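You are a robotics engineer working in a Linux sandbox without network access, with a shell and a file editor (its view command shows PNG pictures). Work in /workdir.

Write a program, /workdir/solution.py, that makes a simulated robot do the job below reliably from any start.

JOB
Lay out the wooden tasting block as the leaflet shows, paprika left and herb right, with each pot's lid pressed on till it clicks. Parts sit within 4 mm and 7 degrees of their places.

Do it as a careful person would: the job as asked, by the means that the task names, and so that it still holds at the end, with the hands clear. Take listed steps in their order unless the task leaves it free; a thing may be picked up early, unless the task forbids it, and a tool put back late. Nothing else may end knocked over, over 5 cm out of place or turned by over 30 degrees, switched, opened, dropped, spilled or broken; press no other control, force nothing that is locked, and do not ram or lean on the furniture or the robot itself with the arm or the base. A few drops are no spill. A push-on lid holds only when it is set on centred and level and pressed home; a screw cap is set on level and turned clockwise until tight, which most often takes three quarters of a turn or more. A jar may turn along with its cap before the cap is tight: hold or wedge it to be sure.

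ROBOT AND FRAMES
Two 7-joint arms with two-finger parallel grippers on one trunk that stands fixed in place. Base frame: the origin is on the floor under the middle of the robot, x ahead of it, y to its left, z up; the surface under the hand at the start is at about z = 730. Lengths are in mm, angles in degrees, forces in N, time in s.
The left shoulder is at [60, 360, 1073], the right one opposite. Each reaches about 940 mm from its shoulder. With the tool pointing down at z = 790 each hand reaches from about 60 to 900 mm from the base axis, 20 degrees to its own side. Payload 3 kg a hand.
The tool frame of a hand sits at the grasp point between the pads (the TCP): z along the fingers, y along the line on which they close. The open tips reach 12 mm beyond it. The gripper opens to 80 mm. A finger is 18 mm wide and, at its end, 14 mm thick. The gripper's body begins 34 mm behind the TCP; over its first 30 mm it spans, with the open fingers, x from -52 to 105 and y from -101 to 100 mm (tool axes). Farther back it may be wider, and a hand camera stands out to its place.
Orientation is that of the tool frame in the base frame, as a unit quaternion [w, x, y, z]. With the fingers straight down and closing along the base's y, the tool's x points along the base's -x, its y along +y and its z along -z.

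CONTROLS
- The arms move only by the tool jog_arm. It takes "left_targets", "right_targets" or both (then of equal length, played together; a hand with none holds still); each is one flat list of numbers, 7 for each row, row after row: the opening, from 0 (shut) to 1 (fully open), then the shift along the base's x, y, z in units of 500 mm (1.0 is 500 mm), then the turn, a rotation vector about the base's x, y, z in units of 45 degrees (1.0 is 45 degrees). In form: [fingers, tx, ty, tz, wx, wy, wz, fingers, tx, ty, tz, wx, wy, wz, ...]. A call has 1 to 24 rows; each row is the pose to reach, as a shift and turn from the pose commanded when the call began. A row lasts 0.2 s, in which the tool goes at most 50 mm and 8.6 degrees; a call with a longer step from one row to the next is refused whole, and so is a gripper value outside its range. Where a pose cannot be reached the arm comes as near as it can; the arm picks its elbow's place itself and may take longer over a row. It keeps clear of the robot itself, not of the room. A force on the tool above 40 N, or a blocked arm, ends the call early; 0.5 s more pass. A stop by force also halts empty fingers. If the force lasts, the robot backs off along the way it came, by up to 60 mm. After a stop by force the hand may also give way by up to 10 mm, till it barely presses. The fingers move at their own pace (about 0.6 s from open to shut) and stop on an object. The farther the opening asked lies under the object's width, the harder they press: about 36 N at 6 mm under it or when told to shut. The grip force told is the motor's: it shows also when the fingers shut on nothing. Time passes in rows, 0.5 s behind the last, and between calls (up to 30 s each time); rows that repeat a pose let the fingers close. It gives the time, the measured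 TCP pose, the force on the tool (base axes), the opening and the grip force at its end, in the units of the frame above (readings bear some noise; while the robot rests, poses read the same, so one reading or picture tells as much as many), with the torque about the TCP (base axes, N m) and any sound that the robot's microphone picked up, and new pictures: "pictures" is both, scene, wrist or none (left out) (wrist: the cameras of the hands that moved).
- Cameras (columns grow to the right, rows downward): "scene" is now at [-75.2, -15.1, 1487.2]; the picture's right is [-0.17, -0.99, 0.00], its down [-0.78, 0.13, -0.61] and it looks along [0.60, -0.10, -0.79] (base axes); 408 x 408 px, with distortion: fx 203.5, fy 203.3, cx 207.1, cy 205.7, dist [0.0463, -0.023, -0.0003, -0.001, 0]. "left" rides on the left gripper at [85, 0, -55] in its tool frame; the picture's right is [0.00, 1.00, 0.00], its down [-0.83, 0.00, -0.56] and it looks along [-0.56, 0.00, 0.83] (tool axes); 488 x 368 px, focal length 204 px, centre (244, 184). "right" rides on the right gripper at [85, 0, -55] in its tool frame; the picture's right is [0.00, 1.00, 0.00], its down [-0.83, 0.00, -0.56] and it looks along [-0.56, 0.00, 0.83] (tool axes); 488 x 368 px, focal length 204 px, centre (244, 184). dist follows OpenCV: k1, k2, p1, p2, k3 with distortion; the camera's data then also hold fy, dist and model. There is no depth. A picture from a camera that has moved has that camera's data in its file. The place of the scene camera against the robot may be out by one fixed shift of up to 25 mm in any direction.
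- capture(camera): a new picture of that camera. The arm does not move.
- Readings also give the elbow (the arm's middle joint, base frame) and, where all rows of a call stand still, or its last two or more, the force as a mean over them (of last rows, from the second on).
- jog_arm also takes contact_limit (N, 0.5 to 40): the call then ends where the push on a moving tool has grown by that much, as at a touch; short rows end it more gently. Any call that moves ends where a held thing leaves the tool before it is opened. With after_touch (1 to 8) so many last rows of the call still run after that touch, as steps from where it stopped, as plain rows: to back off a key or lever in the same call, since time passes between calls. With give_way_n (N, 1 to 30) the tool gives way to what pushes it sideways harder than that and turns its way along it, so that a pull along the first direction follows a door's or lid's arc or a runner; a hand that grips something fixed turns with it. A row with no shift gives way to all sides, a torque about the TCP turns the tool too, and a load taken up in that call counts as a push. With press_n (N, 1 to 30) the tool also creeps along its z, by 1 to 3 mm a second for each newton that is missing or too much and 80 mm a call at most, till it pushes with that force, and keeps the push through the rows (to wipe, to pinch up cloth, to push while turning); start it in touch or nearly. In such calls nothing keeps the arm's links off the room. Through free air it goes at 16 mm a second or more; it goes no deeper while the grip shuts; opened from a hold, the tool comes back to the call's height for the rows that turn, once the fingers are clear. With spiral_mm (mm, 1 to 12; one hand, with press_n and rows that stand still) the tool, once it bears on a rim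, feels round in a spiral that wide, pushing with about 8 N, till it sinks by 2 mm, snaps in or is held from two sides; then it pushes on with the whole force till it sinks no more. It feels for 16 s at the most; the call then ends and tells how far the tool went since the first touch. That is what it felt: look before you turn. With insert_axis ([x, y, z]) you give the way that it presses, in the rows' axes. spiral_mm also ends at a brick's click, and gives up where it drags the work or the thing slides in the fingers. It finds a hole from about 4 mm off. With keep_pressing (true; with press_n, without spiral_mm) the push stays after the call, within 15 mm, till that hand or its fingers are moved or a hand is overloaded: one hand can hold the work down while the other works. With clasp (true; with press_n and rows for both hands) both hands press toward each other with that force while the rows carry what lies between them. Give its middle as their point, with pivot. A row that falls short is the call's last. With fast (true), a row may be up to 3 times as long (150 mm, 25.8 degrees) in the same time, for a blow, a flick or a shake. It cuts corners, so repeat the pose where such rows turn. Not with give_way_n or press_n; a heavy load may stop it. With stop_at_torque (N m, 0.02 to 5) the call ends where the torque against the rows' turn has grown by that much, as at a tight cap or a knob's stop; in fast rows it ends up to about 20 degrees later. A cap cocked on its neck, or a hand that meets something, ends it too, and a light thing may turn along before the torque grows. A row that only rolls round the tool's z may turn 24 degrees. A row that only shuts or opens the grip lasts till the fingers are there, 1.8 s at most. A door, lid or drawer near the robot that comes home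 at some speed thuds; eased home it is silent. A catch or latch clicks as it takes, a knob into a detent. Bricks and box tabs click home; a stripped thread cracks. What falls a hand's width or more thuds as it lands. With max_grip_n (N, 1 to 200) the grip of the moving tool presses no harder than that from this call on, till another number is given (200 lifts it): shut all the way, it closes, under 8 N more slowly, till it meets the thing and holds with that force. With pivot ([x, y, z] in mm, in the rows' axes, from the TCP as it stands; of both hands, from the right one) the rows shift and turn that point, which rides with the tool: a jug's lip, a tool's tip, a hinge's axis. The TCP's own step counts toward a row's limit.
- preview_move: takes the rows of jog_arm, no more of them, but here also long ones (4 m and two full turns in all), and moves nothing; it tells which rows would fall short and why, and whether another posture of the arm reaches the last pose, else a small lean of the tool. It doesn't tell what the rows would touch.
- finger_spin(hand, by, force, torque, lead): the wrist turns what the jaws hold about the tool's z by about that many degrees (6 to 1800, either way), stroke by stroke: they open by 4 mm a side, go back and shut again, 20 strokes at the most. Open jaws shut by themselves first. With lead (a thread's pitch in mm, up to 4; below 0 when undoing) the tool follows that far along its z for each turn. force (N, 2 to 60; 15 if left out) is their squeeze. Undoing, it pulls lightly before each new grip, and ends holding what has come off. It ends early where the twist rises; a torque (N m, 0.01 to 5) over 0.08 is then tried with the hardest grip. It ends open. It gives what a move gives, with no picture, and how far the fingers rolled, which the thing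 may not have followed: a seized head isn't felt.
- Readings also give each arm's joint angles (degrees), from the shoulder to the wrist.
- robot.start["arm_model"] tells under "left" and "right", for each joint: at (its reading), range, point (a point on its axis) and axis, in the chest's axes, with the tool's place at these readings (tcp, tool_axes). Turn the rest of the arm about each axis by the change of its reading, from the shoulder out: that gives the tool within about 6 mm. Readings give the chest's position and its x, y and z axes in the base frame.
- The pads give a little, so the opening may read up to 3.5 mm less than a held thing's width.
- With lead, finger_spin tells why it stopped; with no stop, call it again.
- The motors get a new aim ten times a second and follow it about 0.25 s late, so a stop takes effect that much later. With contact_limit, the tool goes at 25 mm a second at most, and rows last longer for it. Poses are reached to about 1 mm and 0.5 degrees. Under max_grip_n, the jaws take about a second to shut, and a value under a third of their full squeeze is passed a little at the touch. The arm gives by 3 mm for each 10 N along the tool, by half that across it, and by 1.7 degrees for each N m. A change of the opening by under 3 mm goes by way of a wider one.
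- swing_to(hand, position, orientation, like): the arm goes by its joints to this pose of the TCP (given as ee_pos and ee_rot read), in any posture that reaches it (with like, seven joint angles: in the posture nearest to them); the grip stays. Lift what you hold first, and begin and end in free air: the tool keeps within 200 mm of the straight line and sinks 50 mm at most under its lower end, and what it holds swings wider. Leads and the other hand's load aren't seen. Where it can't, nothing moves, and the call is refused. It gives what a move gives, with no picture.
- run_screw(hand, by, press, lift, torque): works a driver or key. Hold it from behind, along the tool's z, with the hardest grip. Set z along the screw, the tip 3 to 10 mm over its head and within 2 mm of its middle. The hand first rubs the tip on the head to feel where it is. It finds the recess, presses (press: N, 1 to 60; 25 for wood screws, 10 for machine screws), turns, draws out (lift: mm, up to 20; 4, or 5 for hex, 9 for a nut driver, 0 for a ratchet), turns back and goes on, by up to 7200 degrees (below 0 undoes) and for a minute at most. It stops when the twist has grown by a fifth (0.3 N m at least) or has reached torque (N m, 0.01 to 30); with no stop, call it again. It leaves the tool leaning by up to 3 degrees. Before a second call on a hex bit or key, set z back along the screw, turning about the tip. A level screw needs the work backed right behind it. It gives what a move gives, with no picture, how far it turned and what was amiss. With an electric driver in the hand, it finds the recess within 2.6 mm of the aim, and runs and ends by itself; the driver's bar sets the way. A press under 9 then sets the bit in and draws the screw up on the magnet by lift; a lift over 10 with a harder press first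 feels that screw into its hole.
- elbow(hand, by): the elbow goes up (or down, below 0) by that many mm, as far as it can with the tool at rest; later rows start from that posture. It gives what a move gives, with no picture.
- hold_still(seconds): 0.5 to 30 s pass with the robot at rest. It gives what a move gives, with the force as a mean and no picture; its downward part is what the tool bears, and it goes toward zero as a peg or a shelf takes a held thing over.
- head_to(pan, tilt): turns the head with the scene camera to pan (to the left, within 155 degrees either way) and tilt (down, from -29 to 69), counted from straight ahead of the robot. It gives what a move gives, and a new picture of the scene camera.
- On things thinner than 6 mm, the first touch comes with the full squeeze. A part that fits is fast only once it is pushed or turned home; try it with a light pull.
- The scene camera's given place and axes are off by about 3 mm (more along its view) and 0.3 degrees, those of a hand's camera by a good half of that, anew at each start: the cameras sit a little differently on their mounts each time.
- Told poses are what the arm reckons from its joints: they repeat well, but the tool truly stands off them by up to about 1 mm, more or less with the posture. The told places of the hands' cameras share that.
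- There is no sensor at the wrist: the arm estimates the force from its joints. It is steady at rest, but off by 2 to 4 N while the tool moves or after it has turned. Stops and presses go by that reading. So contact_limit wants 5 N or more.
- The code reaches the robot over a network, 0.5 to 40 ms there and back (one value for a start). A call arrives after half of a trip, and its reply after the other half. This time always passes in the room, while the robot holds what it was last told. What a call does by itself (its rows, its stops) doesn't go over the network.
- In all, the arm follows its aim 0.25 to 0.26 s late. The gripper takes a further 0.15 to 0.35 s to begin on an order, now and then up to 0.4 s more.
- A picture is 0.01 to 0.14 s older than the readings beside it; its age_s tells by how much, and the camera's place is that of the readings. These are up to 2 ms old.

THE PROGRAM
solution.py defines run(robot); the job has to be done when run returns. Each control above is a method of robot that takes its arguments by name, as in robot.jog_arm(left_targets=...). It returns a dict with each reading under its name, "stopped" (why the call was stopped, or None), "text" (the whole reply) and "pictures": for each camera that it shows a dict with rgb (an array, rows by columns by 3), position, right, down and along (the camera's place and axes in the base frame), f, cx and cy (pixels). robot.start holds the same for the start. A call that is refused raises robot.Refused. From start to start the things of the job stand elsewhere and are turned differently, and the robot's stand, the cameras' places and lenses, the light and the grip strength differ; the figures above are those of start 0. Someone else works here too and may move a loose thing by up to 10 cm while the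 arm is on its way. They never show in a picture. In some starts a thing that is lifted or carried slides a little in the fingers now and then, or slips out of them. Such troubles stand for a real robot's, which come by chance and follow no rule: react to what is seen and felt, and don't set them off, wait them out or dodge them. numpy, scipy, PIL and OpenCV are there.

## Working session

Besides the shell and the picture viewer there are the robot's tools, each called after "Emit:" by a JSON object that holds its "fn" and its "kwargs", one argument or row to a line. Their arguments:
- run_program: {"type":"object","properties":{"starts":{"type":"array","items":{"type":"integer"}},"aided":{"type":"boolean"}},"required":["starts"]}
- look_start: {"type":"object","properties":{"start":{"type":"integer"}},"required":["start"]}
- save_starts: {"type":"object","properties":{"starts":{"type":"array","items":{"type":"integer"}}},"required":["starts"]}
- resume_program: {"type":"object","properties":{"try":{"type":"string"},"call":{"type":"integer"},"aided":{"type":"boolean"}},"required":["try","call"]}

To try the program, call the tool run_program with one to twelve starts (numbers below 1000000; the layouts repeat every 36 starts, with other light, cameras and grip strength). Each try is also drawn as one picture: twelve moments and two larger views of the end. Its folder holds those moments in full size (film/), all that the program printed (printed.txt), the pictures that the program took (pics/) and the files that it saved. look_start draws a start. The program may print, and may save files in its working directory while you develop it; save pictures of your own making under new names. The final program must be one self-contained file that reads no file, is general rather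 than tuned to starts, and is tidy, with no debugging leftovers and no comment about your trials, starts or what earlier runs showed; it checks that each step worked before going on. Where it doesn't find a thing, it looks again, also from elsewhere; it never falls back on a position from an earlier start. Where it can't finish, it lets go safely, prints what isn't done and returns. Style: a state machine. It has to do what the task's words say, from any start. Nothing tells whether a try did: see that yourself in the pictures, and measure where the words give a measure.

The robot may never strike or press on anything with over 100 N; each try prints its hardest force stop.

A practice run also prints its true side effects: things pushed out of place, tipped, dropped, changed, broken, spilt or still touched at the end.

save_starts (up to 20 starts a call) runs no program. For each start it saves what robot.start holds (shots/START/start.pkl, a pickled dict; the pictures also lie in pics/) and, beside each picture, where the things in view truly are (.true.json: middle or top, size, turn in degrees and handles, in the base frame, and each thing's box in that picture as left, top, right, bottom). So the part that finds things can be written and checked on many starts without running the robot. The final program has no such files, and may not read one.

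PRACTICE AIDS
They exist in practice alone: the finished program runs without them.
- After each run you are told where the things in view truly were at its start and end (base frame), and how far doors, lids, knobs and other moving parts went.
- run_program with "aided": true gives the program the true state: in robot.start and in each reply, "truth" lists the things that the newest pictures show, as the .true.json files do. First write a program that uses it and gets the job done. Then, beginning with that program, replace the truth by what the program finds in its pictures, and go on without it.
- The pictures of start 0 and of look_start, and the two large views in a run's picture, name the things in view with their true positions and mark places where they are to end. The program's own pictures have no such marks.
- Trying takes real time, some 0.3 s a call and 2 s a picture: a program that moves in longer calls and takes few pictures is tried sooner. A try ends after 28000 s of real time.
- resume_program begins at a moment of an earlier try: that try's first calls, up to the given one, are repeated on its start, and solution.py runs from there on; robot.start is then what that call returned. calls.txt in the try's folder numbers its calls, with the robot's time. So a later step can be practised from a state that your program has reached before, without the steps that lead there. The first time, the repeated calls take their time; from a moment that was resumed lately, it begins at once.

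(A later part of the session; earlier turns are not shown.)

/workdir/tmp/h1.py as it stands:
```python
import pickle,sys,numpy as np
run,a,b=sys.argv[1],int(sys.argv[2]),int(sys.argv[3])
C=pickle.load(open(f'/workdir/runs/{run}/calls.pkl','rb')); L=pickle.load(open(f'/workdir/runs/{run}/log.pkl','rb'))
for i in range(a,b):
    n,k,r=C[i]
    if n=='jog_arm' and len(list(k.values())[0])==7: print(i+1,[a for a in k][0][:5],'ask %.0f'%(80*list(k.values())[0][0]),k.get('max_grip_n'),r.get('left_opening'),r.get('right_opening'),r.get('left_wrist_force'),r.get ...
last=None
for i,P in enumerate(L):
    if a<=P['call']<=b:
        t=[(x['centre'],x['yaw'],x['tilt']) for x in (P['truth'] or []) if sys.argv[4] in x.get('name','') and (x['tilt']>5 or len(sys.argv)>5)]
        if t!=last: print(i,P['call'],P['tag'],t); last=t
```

View /workdir/tmp/v.png

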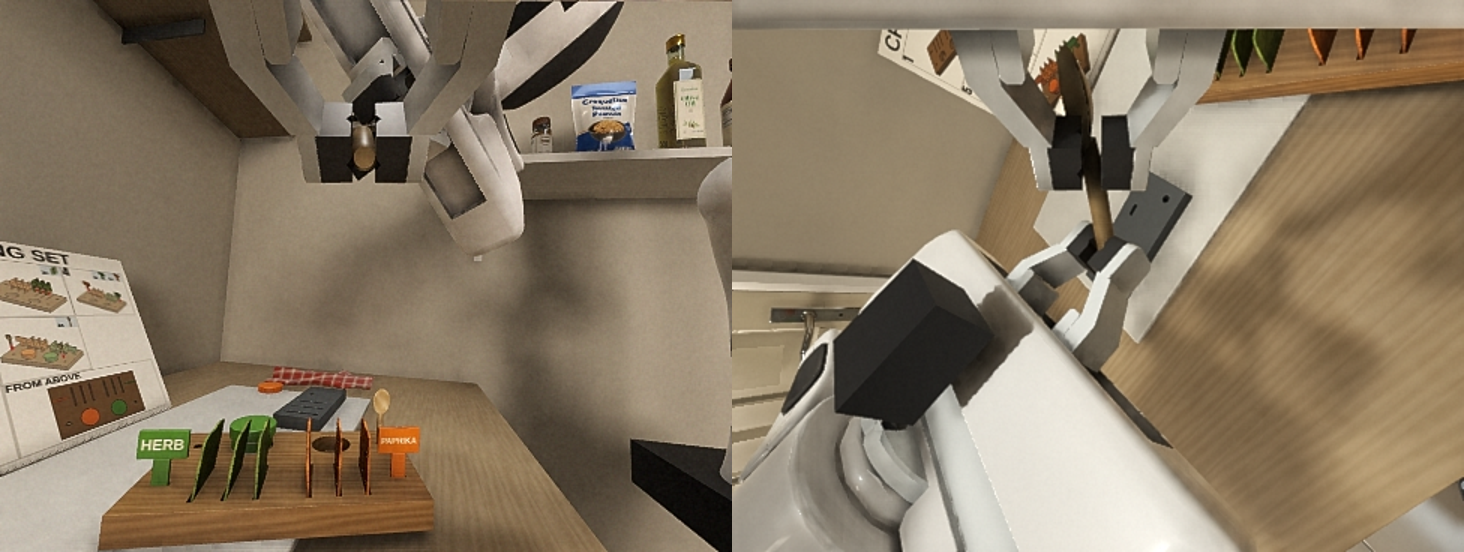

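```bash
cd /workdir; awk '$1+0>=1034 && $1+0<=1200' runs/022_start4/notes.txt | grep -E "plan|silh|taken|SETB|STOP|held|DROP|touch" | cut -c1-175; python3 tmp/h1.py 022_start4 740 800 spoon;  awk '$1+0>=1430 && $1+0<=1700' runs/022_start4/notes.txt | grep -E "plan|silh|taken|SETB|STOP|held|DROP|LOST|False" | cut -c1-175; python3 tmp/rv.py 0.9 3 022_start4:231 022_start4:233 022_start4:235 022_start4:237 022_start4:238 022_start4:76
```

```text
1034.7 #740 DROP spoon f 0.00 pic 227
1045.2 #748     silhouette spoon 3 q0.73 (611.1 -13.2 769.0 y176.2 l90.0) 
1056.5 #754     silhouette spoon 3 q0.71 (616.6 69.2 769.8 y160.6 l94.9) 
1056.5 #754   plan spoon left cost 61 tilt 0 from (616.6 69.2 769.8 y160.6 l94.9) to block (616.7 -106.8 746.0 y-89.6 l0.0) spin 0 PINCH w8 at [-4. -1. 12.]
1078.7 #767   held op 4.4
1092.2 #774   taken right True [ 0.  0. 60.] op 7.5 4.4 F [1.8, 0.4, -1.0]
1099.7 #778   plan spoon right cost 2 tilt -48 from (520.4 -0.3 969.8 y-89.7 l48.0) to block (616.7 -106.8 746.0 y-89.6 l0.0) spin 0 
1108.2 #784     touch 8 left 17.6 op 7.1
1113.6 #787     touch 8 left 17.8 op 7.1
1117.2 #790     touch 8 left 17.5 op 7.1
1120.9 #793     touch 8 left 17.7 op 7.1
1124.4 #796     touch 8 left 17.7 op 7.1
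1128.2 #799     touch 8 left 15.5 op 7.1
1131.5 #802     touch 8 left 17.4 op 7.5
1135.2 #805     touch 8 left 17.4 op 7.5
1138.8 #808     touch 8 left 17.6 op 7.5
1142.7 #811     touch 8 left 15.2 op 7.5
1146.3 #814     touch 8 left 17.5 op 7.5
1147.5 #815   SETBACK the spoon did not go in
1150.7 #817   plan spoon right cost 2 tilt -0 from (617.3 -104.5 850.1 y-90.2 l0.1) to block (617.5 -107.2 746.0 y-90.1 l0.0) spin 0 
1157.7 #823     touch 8 left 17.3 op 7.5
1163.4 #826     touch 8 left 17.5 op 7.5
1167.1 #829     touch 8 left 17.4 op 7.5
1170.7 #832     touch 8 left 17.3 op 7.5
1174.2 #835     touch 8 left 17.2 op 7.5
1177.9 #838     touch 8 left 15.3 op 7.5
1181.5 #841     touch 8 left 17.4 op 7.5
1184.9 #844     touch 8 left 17.3 op 7.5
1188.6 #847     touch 8 left 17.2 op 7.5
1192.3 #850     touch 8 left 15.0 op 7.5
1195.7 #853     touch 8 left 17.4 op 7.5
1196.9 #854   SETBACK the spoon did not go in
741 right ask 0 None 64.3 0.0 [-1.5, -0.8, -1.7] [-0.1, 1.5, 0.1]
742 right ask 22 200 64.3 22.1 [-1.2, -1.0, -1.7] [-0.1, 1.5, 0.2]
757 left_ ask 30 None 30.3 22.1 [0.6, -0.7, 0.1] [-0.2, -0.1, -1.6]
765 left_ ask 0 200 4.4 22.1 [-1.4, 1.2, -0.2] [0.4, -2.1, -0.6]
769 right ask 38 None 4.4 38.1 [-0.9, 0.3, -1.8] [0.2, -0.1, 0.1]
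774 right ask 0 200 4.4 7.5 [-3.5, 1.5, -1.5] [1.8, 0.4, -1.0]
775 left_ ask 30 200 30.3 7.1 [-1.4, 0.6, -1.4] [-1.0, 0.2, -0.2]
227 744 seek [([614.0, 29.0, 768.0], -94.0, 84)]
235 780 carry spoon [([616.0, -103.0, 891.0], 105.0, 179)]
236 782 carry spoon [([617.0, -103.0, 829.0], 105.0, 179)]
1430.1 #1030   SETBACK the spoon did not go in
1433.6 #1032   plan spoon right cost 2 tilt -0 from (616.9 -312.2 849.9 y-90.2 l0.2) to board (490.7 -348.8 730.0 y-90.0 l0.0) spin 0 
1455.6 #1048     confirm herb sign False 0.09
1464.2 #1054     silhouette sign 3 q0.51 (615.5 -273.7 788.6 y-6.2 l91.9) 
1476.7 #1060     silhouette sign 3 q0.62 (607.6 -266.7 793.4 y-5.9 l99.8) 
1476.7 #1060     herb lid (616.5 -254.4 777.0 y-90.1 l0.0) LOST
1476.7 #1060     paprika pot (617.6 -166.1 746.0 y-90.1 l0.0) LOST
1507.4 #1078     herb lid (616.5 -254.4 777.0 y-90.1 l0.0) LOST
1507.4 #1078     paprika pot (617.6 -166.1 746.0 y-90.1 l0.0) LOST
1533.4 #1096     herb lid (616.5 -254.4 777.0 y-90.1 l0.0) LOST
1533.4 #1096     paprika pot (617.6 -166.1 746.0 y-90.1 l0.0) LOST
1561.7 #1115     herb lid (616.5 -254.4 777.0 y-90.1 l0.0) LOST
1561.7 #1115     paprika pot (617.6 -166.1 746.0 y-90.1 l0.0) LOST
1561.7 #1115   plan herb sign right cost 65 tilt 0 from (607.6 -266.7 793.4 y-5.9 l99.8) to block (690.7 -318.6 746.0 y-90.1 l0.0) spin 0 PINCH w14 at [ 1. -4. 10.]
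1575.7 #1123   SETBACK the fingers did not close on the herb sign
1575.7 #1124   STOPPED stopped in row 1 (right hand): the force on the tool passed its limit at 40 N (the readings are from after the stop); the commanded pose is now the meas
1589.3 #1132     silhouette sign 3 q0.63 (607.6 -267.5 790.3 y174.5 l94.5) 
1602.8 #1138     silhouette sign 3 q0.64 (607.7 -266.9 789.5 y175.6 l95.7) 
1602.8 #1138     herb lid (616.5 -254.4 777.0 y-90.1 l0.0) LOST
1602.8 #1138     paprika pot (617.6 -166.1 746.0 y-90.1 l0.0) LOST
1602.8 #1138   plan herb sign right cost 67 tilt 0 from (607.7 -266.9 789.5 y175.6 l95.7) to block (690.7 -318.6 746.0 y-90.1 l0.0) spin 0 PINCH w14 at [-1.  4. 11.]
1617.7 #1146   SETBACK the fingers did not close on the herb sign
1631.7 #1155     silhouette sign 3 q0.64 (605.9 -266.0 791.7 y-7.5 l97.6) 
1644.7 #1161     silhouette sign 3 q0.64 (607.1 -267.0 790.4 y-5.3 l94.9) 
1644.7 #1161     herb lid (616.5 -254.4 777.0 y-90.1 l0.0) LOST
1644.7 #1161     paprika pot (617.6 -166.1 746.0 y-90.1 l0.0) LOST
1644.7 #1161   plan herb sign right cost 65 tilt 0 from (607.1 -267.0 790.4 y-5.3 l94.9) to block (690.7 -318.6 746.0 y-90.1 l0.0) spin 0 PINCH w14 at [ 1. -4. 11.]
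1659.0 #1169   SETBACK the fingers did not close on the herb sign
```

View /workdir/tmp/v.png

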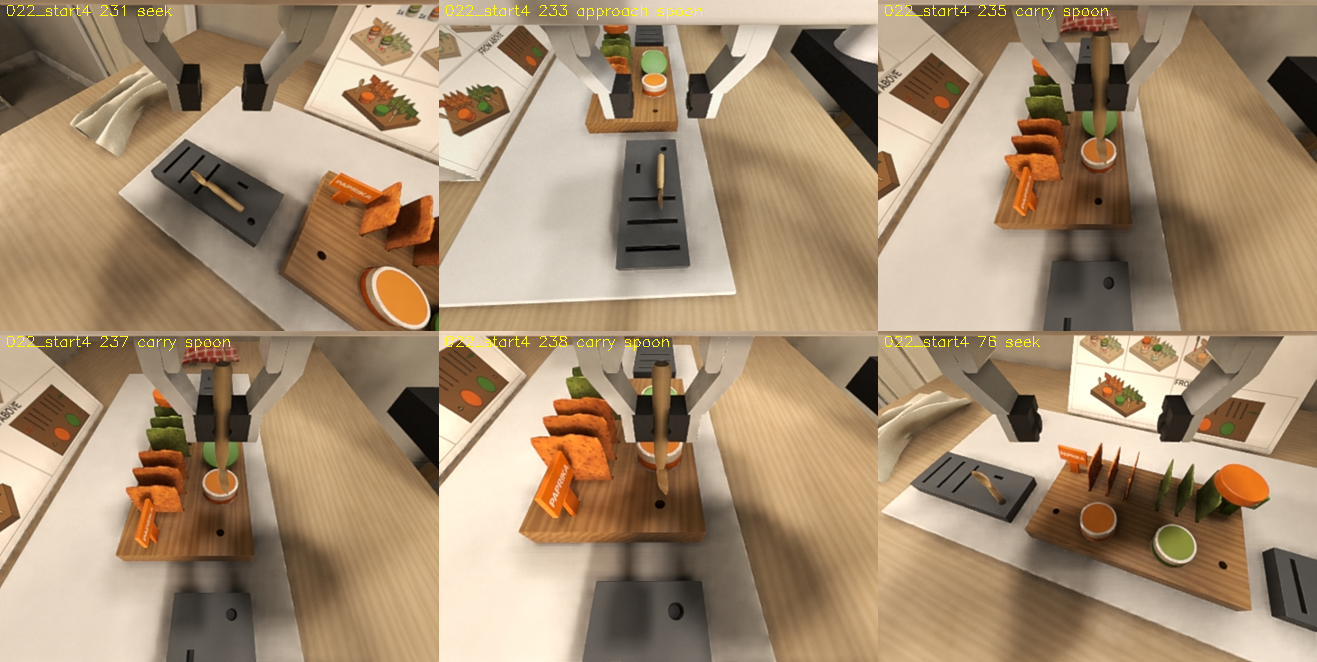

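```bash
cd /workdir; for d in runs/01[3-9]* runs/02*; do [ -f $d/notes.txt ] || continue; grep -q DROP $d/notes.txt && continue; grep SETBACK $d/notes.txt | sed -E 's/.*SETBACK //; s/stopped in row [0-9]+//' | cut -c1-70 | sort | uniq -c | sed "s|^|$(basename $d) |"; done; cat tmp/d5.py | head -40; cat tmp/d1.py; cat tmp/ed.py
```

```text
016_start219       1 the right hand was stopped:  (right hand): the held thing left the too
016_start225       1 the left hand was stopped:  (left hand): the held thing left the tool;
016_start225       1 the right hand was stopped:  (right hand): the held thing left the too
016_start226       5 swing_to was refused: it found no way there; nothing moved
016_start227       4 the herb cracker did not go in
016_start227       3 the left hand fell short
016_start227       1 the left hand was stopped:  (left hand): the arm was blocked (forearm 
016_start227      12 the right hand fell short
016_start227       1 the right hand was stopped:  (right hand): the held thing left the too
016_start228       6 swing_to was refused: it found no way there; nothing moved
018_start234       1 the right arm was stopped: stopped (right hand): the held thing left t
018_start234       1 the right hand was stopped:  (right hand): the held thing left the too
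020_start237       1 the right hand was stopped:  (right hand): the held thing left the too
020_start243       1 the right hand was stopped:  (right hand): the held thing left the too
023_start243       3 the fingers did not get round the herb cracker
023_start243       1 the right arm was stopped: stopped (right hand): the held thing left t
023_start247       1 the right hand was stopped:  (right hand): the held thing left the too
023_start248       1 the right hand was stopped:  (right hand): the held thing left the too
023_start249       1 the right hand was stopped:  (right hand): the held thing left the too
023_start250       1 the left hand was stopped:  (left hand): the held thing left the tool;
023_start250      12 the paprika lid did not click
from d1 import *
from multiprocessing import Pool
import os
def one(run):
    out=[]; s=int(run[9:]); body=Body(NS(start=pickle.load(open(f'/workdir/shots/{s%36}/start.pkl','rb')))); arms=list(body.arms.values())
    cache=f'/workdir/tmp/c_{run}.pkl'; C=pickle.load(open(cache,'rb')) if os.path.exists(cache) else {}; extra=[]
    for _,i,name,t in drops(run):
        L=load(run); S=scene_at(L[i]); S.things+=extra
        kind=name.split()[-1]; th=Thing(kind,name.split()[0] if kind!='spoon' else None,shift(*t['centre']),lost=True); t0=time.time()
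        if i not in C:
            S.find_thin(th,[mkview(P) for P in L[i:i+3]],[],area_around(th.pose,70)); C[i]=th.pose; pickle.dump(C,open(cache,'wb'))
        th.local=C[i]; th.lost=False; extra.append(th); S.things=[x for x in S.things if x not in extra]+[th]; t0=time.time()
        places=[p for p in leaflet_places(S) if p.takes(th) and not any(o.kind==kind and distance(o.pose,p.pose)<4 for o in S.others())]
        seats=[Place(kind,None,h,shift(x,y,-16)) for h in S.all('holder') for x,y,*_ in HOLDER_OPENINGS[kind]]
        seats=[p for p in seats if not any(o.kind==kind and distance(o.pose,p.pose)<4 for o in S.others())]
        T=plan(S,arms,th,places[0]); txt=f"{run[9:]}:{i} {name} lean {lean_of(th.pose):.0f}: "
        for n in range(4):
            if T is None or not T.arm: txt+='NONE'; break
            g=T.grasp; txt+=f"{T.arm.name[0]} w{g.width:.0f} at{g.pose[:3,3].round().astype(int)} a{lean_of(g.pose@turn('x',180)):.0f} "
            if n==0: txt+=f"(c{T.cost:.0f} sl{g.slack:.0f} ang{np.round(tool_angles(T.take)[1:]).astype(int)}) "
            if g.plain: txt+='-> '+T.place.carrier.kind; break
            N=plan_takeover(T,arms[T.arm is arms[0]],places[:1]+seats,S.obstacles(th))
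            if N:
                try: M=meeting_pose(T,N); txt+=f"[{lean_of(M@g.pose@turn('x',180)):.0f},{lean_of(M@N.grasp.pose@turn('x',180)):.0f}] "
                except Setback: txt+='NOMEET '
            T=N
        out.append(txt+f' {time.time()-t0:.0f}s')
    return out
if __name__=='__main__':
    for r in Pool(2).imap(one,[d.split('/')[-1] for d in sorted(glob.glob('/workdir/runs/019*'))]): print('\n'.join(r))
from rv import *
def drops(pat='019_start*'):
    out=[]
    for d in sorted(glob.glob('/workdir/runs/'+pat)):
        run=d.split('/')[-1]; L=load(run); idx=[i for i,P in enumerate(L) if P['tag'].startswith('dropped')]
        for i in idx[::3]:
            P=L[i]; name=P['tag'][8:]; known=[p@shift(z=33) for k,f,p,l,h,c in P['things'] if not l and f'{f or ""} {k}'.strip()==name]
            T={tuple(t['centre']):t for Q in L[i:i+3] for t in Q['truth'] if t['name'].endswith(name)}
            prev=[o[3]['centre'] for o in out if o[0]==run and o[3]]
            c=[t for t in T.values() if all(np.linalg.norm(k[:3,3]-t['centre'])>11 for k in known) and all(np.linalg.norm(np.array(p)-t['centre'])>6 for p in prev)]
            out.append((run,i,name,min(c,key=lambda t:np.linalg.norm(np.array(t['centre'][:2])-L[i+1]['ee'][:2])) if c else None))
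    return out
if __name__=='__main__':
    ims=[]
    for run,i,name,t in drops():
        L=load(run); print(run,i,name,t and (t['centre'],t['yaw'],t['tilt'],t.get('foot_top_z')))
        if not t: continue
        c=np.array(t['centre']); V=[mkview(P) for P in L[i:i+3]]; v=min(V,key=lambda v:np.linalg.norm(v.project(c)-[244,130])); p=v.project(c)
        im=cv2.resize(cv2.getRectSubPix(v.rgb.astype(np.uint8),(140,140),tuple(map(float,p))),(238,238),interpolation=cv2.INTER_CUBIC)[::-1,::-1].copy()
        cv2.putText(im,f"{run[9:]}:{i} {name[:9]} t{t['tilt']}",(3,13),0,0.45,(255,255,0),1); ims.append(im)
    save(ims,7)
def sub(p,old,new):
    p='/workdir/src/'+p; s=open(p).read(); assert s.count(old)==1,(p,s.count(old),old); open(p,'w').write(s.replace(old,new))
def between(p,a,b,new):
    p='/workdir/src/'+p; s=open(p).read(); i=s.index(a); j=s.index(b,i) if b else len(s); open(p,'w').write(s[:i]+new+s[j:])
```

```bash
cd /workdir; awk '$1+0>=175 && $1+0<=480' runs/023_start243/notes.txt | grep -E "plan|silh|taken|SETB|STOP|held|touch" | cut -c1-185; grep -n "SEEK\|GRASP HERB" runs/023_start243/notes.txt | head -12; python3 tmp/rv.py 0.9 3 023_start243:32 023_start243:33 023_start243:35 023_start243:36 023_start243:44 023_start243:60
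```

```text
 181.6 #116   held op 2.4
 181.6 #117   STOPPED stopped (right hand): the held thing left the tool; the commanded pose is now the measured one
 183.9 #117   SETBACK the right arm was stopped: stopped (right hand): the held thing left the tool; the commanded pose is now the measured one
 192.5 #124     silhouette cracker 3 q0.49 (572.8 40.9 814.8 y93.1 l143.2) 
 213.3 #133     silhouette cracker 3 q0.47 (569.5 46.5 821.7 y87.0 l147.6) 
 213.3 #133   plan herb cracker right cost 73 tilt -20 from (589.9 76.0 765.1 y87.0 l32.4) to block (559.0 -155.6 746.0 y35.5 l0.0) spin 0 
 239.3 #143   SETBACK the fingers did not get round the herb cracker
 254.6 #154     silhouette cracker 3 q0.50 (589.9 78.2 761.5 y-91.4 l29.7) 
 274.1 #160     silhouette cracker 3 q0.50 (578.2 47.5 819.6 y88.4 l150.3) 
 274.1 #160   plan herb cracker left cost 46 tilt 1 from (590.0 78.5 761.5 y88.4 l29.7) to block (559.0 -155.6 746.0 y35.5 l0.0) spin 0 
 293.7 #167   SETBACK the fingers did not get round the herb cracker
 305.8 #176     silhouette cracker 3 q0.50 (590.7 78.2 761.6 y-91.4 l30.1) 
 324.3 #182     silhouette cracker 3 q0.51 (578.4 47.7 819.2 y-92.9 l150.6) 
 324.3 #182   plan herb cracker left cost 107 tilt 0 from (590.2 78.4 760.8 y-92.9 l29.4) to block (559.0 -155.6 746.0 y35.5 l0.0) spin 0 PINCH w54 at [-2.  1. 36.]
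 366.2 #192   held op 54.6
 384.3 #203   taken right False [ 1. -0.  8.] op 2.4 54.1 F [1.9, 0.0, -0.6]
 408.8 #216   taken left True [ 0.  0. 59.] op 2.4 2.4 F [-0.3, 2.8, -0.6]
 419.8 #222   plan herb cracker left cost 40 tilt -88 from (520.0 0.1 970.4 y-0.8 l88.4) to block (559.0 -155.6 746.0 y35.5 l0.0) spin 180 
 430.1 #229     touch 8 left 17.5 op 2.4
 435.3 #232     touch 8 left 21.3 op 2.4
 439.2 #235     touch 8 left 17.5 op 2.4
 443.1 #238     touch 8 left 17.5 op 2.4
 448.2 #241     touch 8 left 3.1 op 2.4
 452.8 #245   plan herb cracker left cost 9 tilt 0 from (574.8 50.3 744.0 y-89.8 l0.0) to block (580.3 -140.9 746.0 y35.3 l0.0) spin 0 
 463.0 #252   SETBACK the fingers did not get round the herb cracker
 473.6 #260     silhouette cracker 3 q0.82 (573.6 52.8 745.0 y-90.0 l8.8) 
67: 173.8 #111 GRASP HERB CRACKER pic 26
75: 185.4 #118 SEEK pic 26
82: 235.9 #141 GRASP HERB CRACKER pic 34
86: 242.8 #145 SEEK pic 34
93: 290.4 #165 GRASP HERB CRACKER pic 42
97: 297.0 #169 SEEK pic 42
104: 357.5 #187 GRASP HERB CRACKER pic 50
134: 460.0 #250 GRASP HERB CRACKER pic 55
138: 466.3 #254 SEEK pic 55
145: 507.6 #272 GRASP HERB CRACKER pic 63
160: 541.1 #295 GRASP HERB CRACKER pic 68
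190: 603.3 #337 GRASP HERB SIGN pic 78
```

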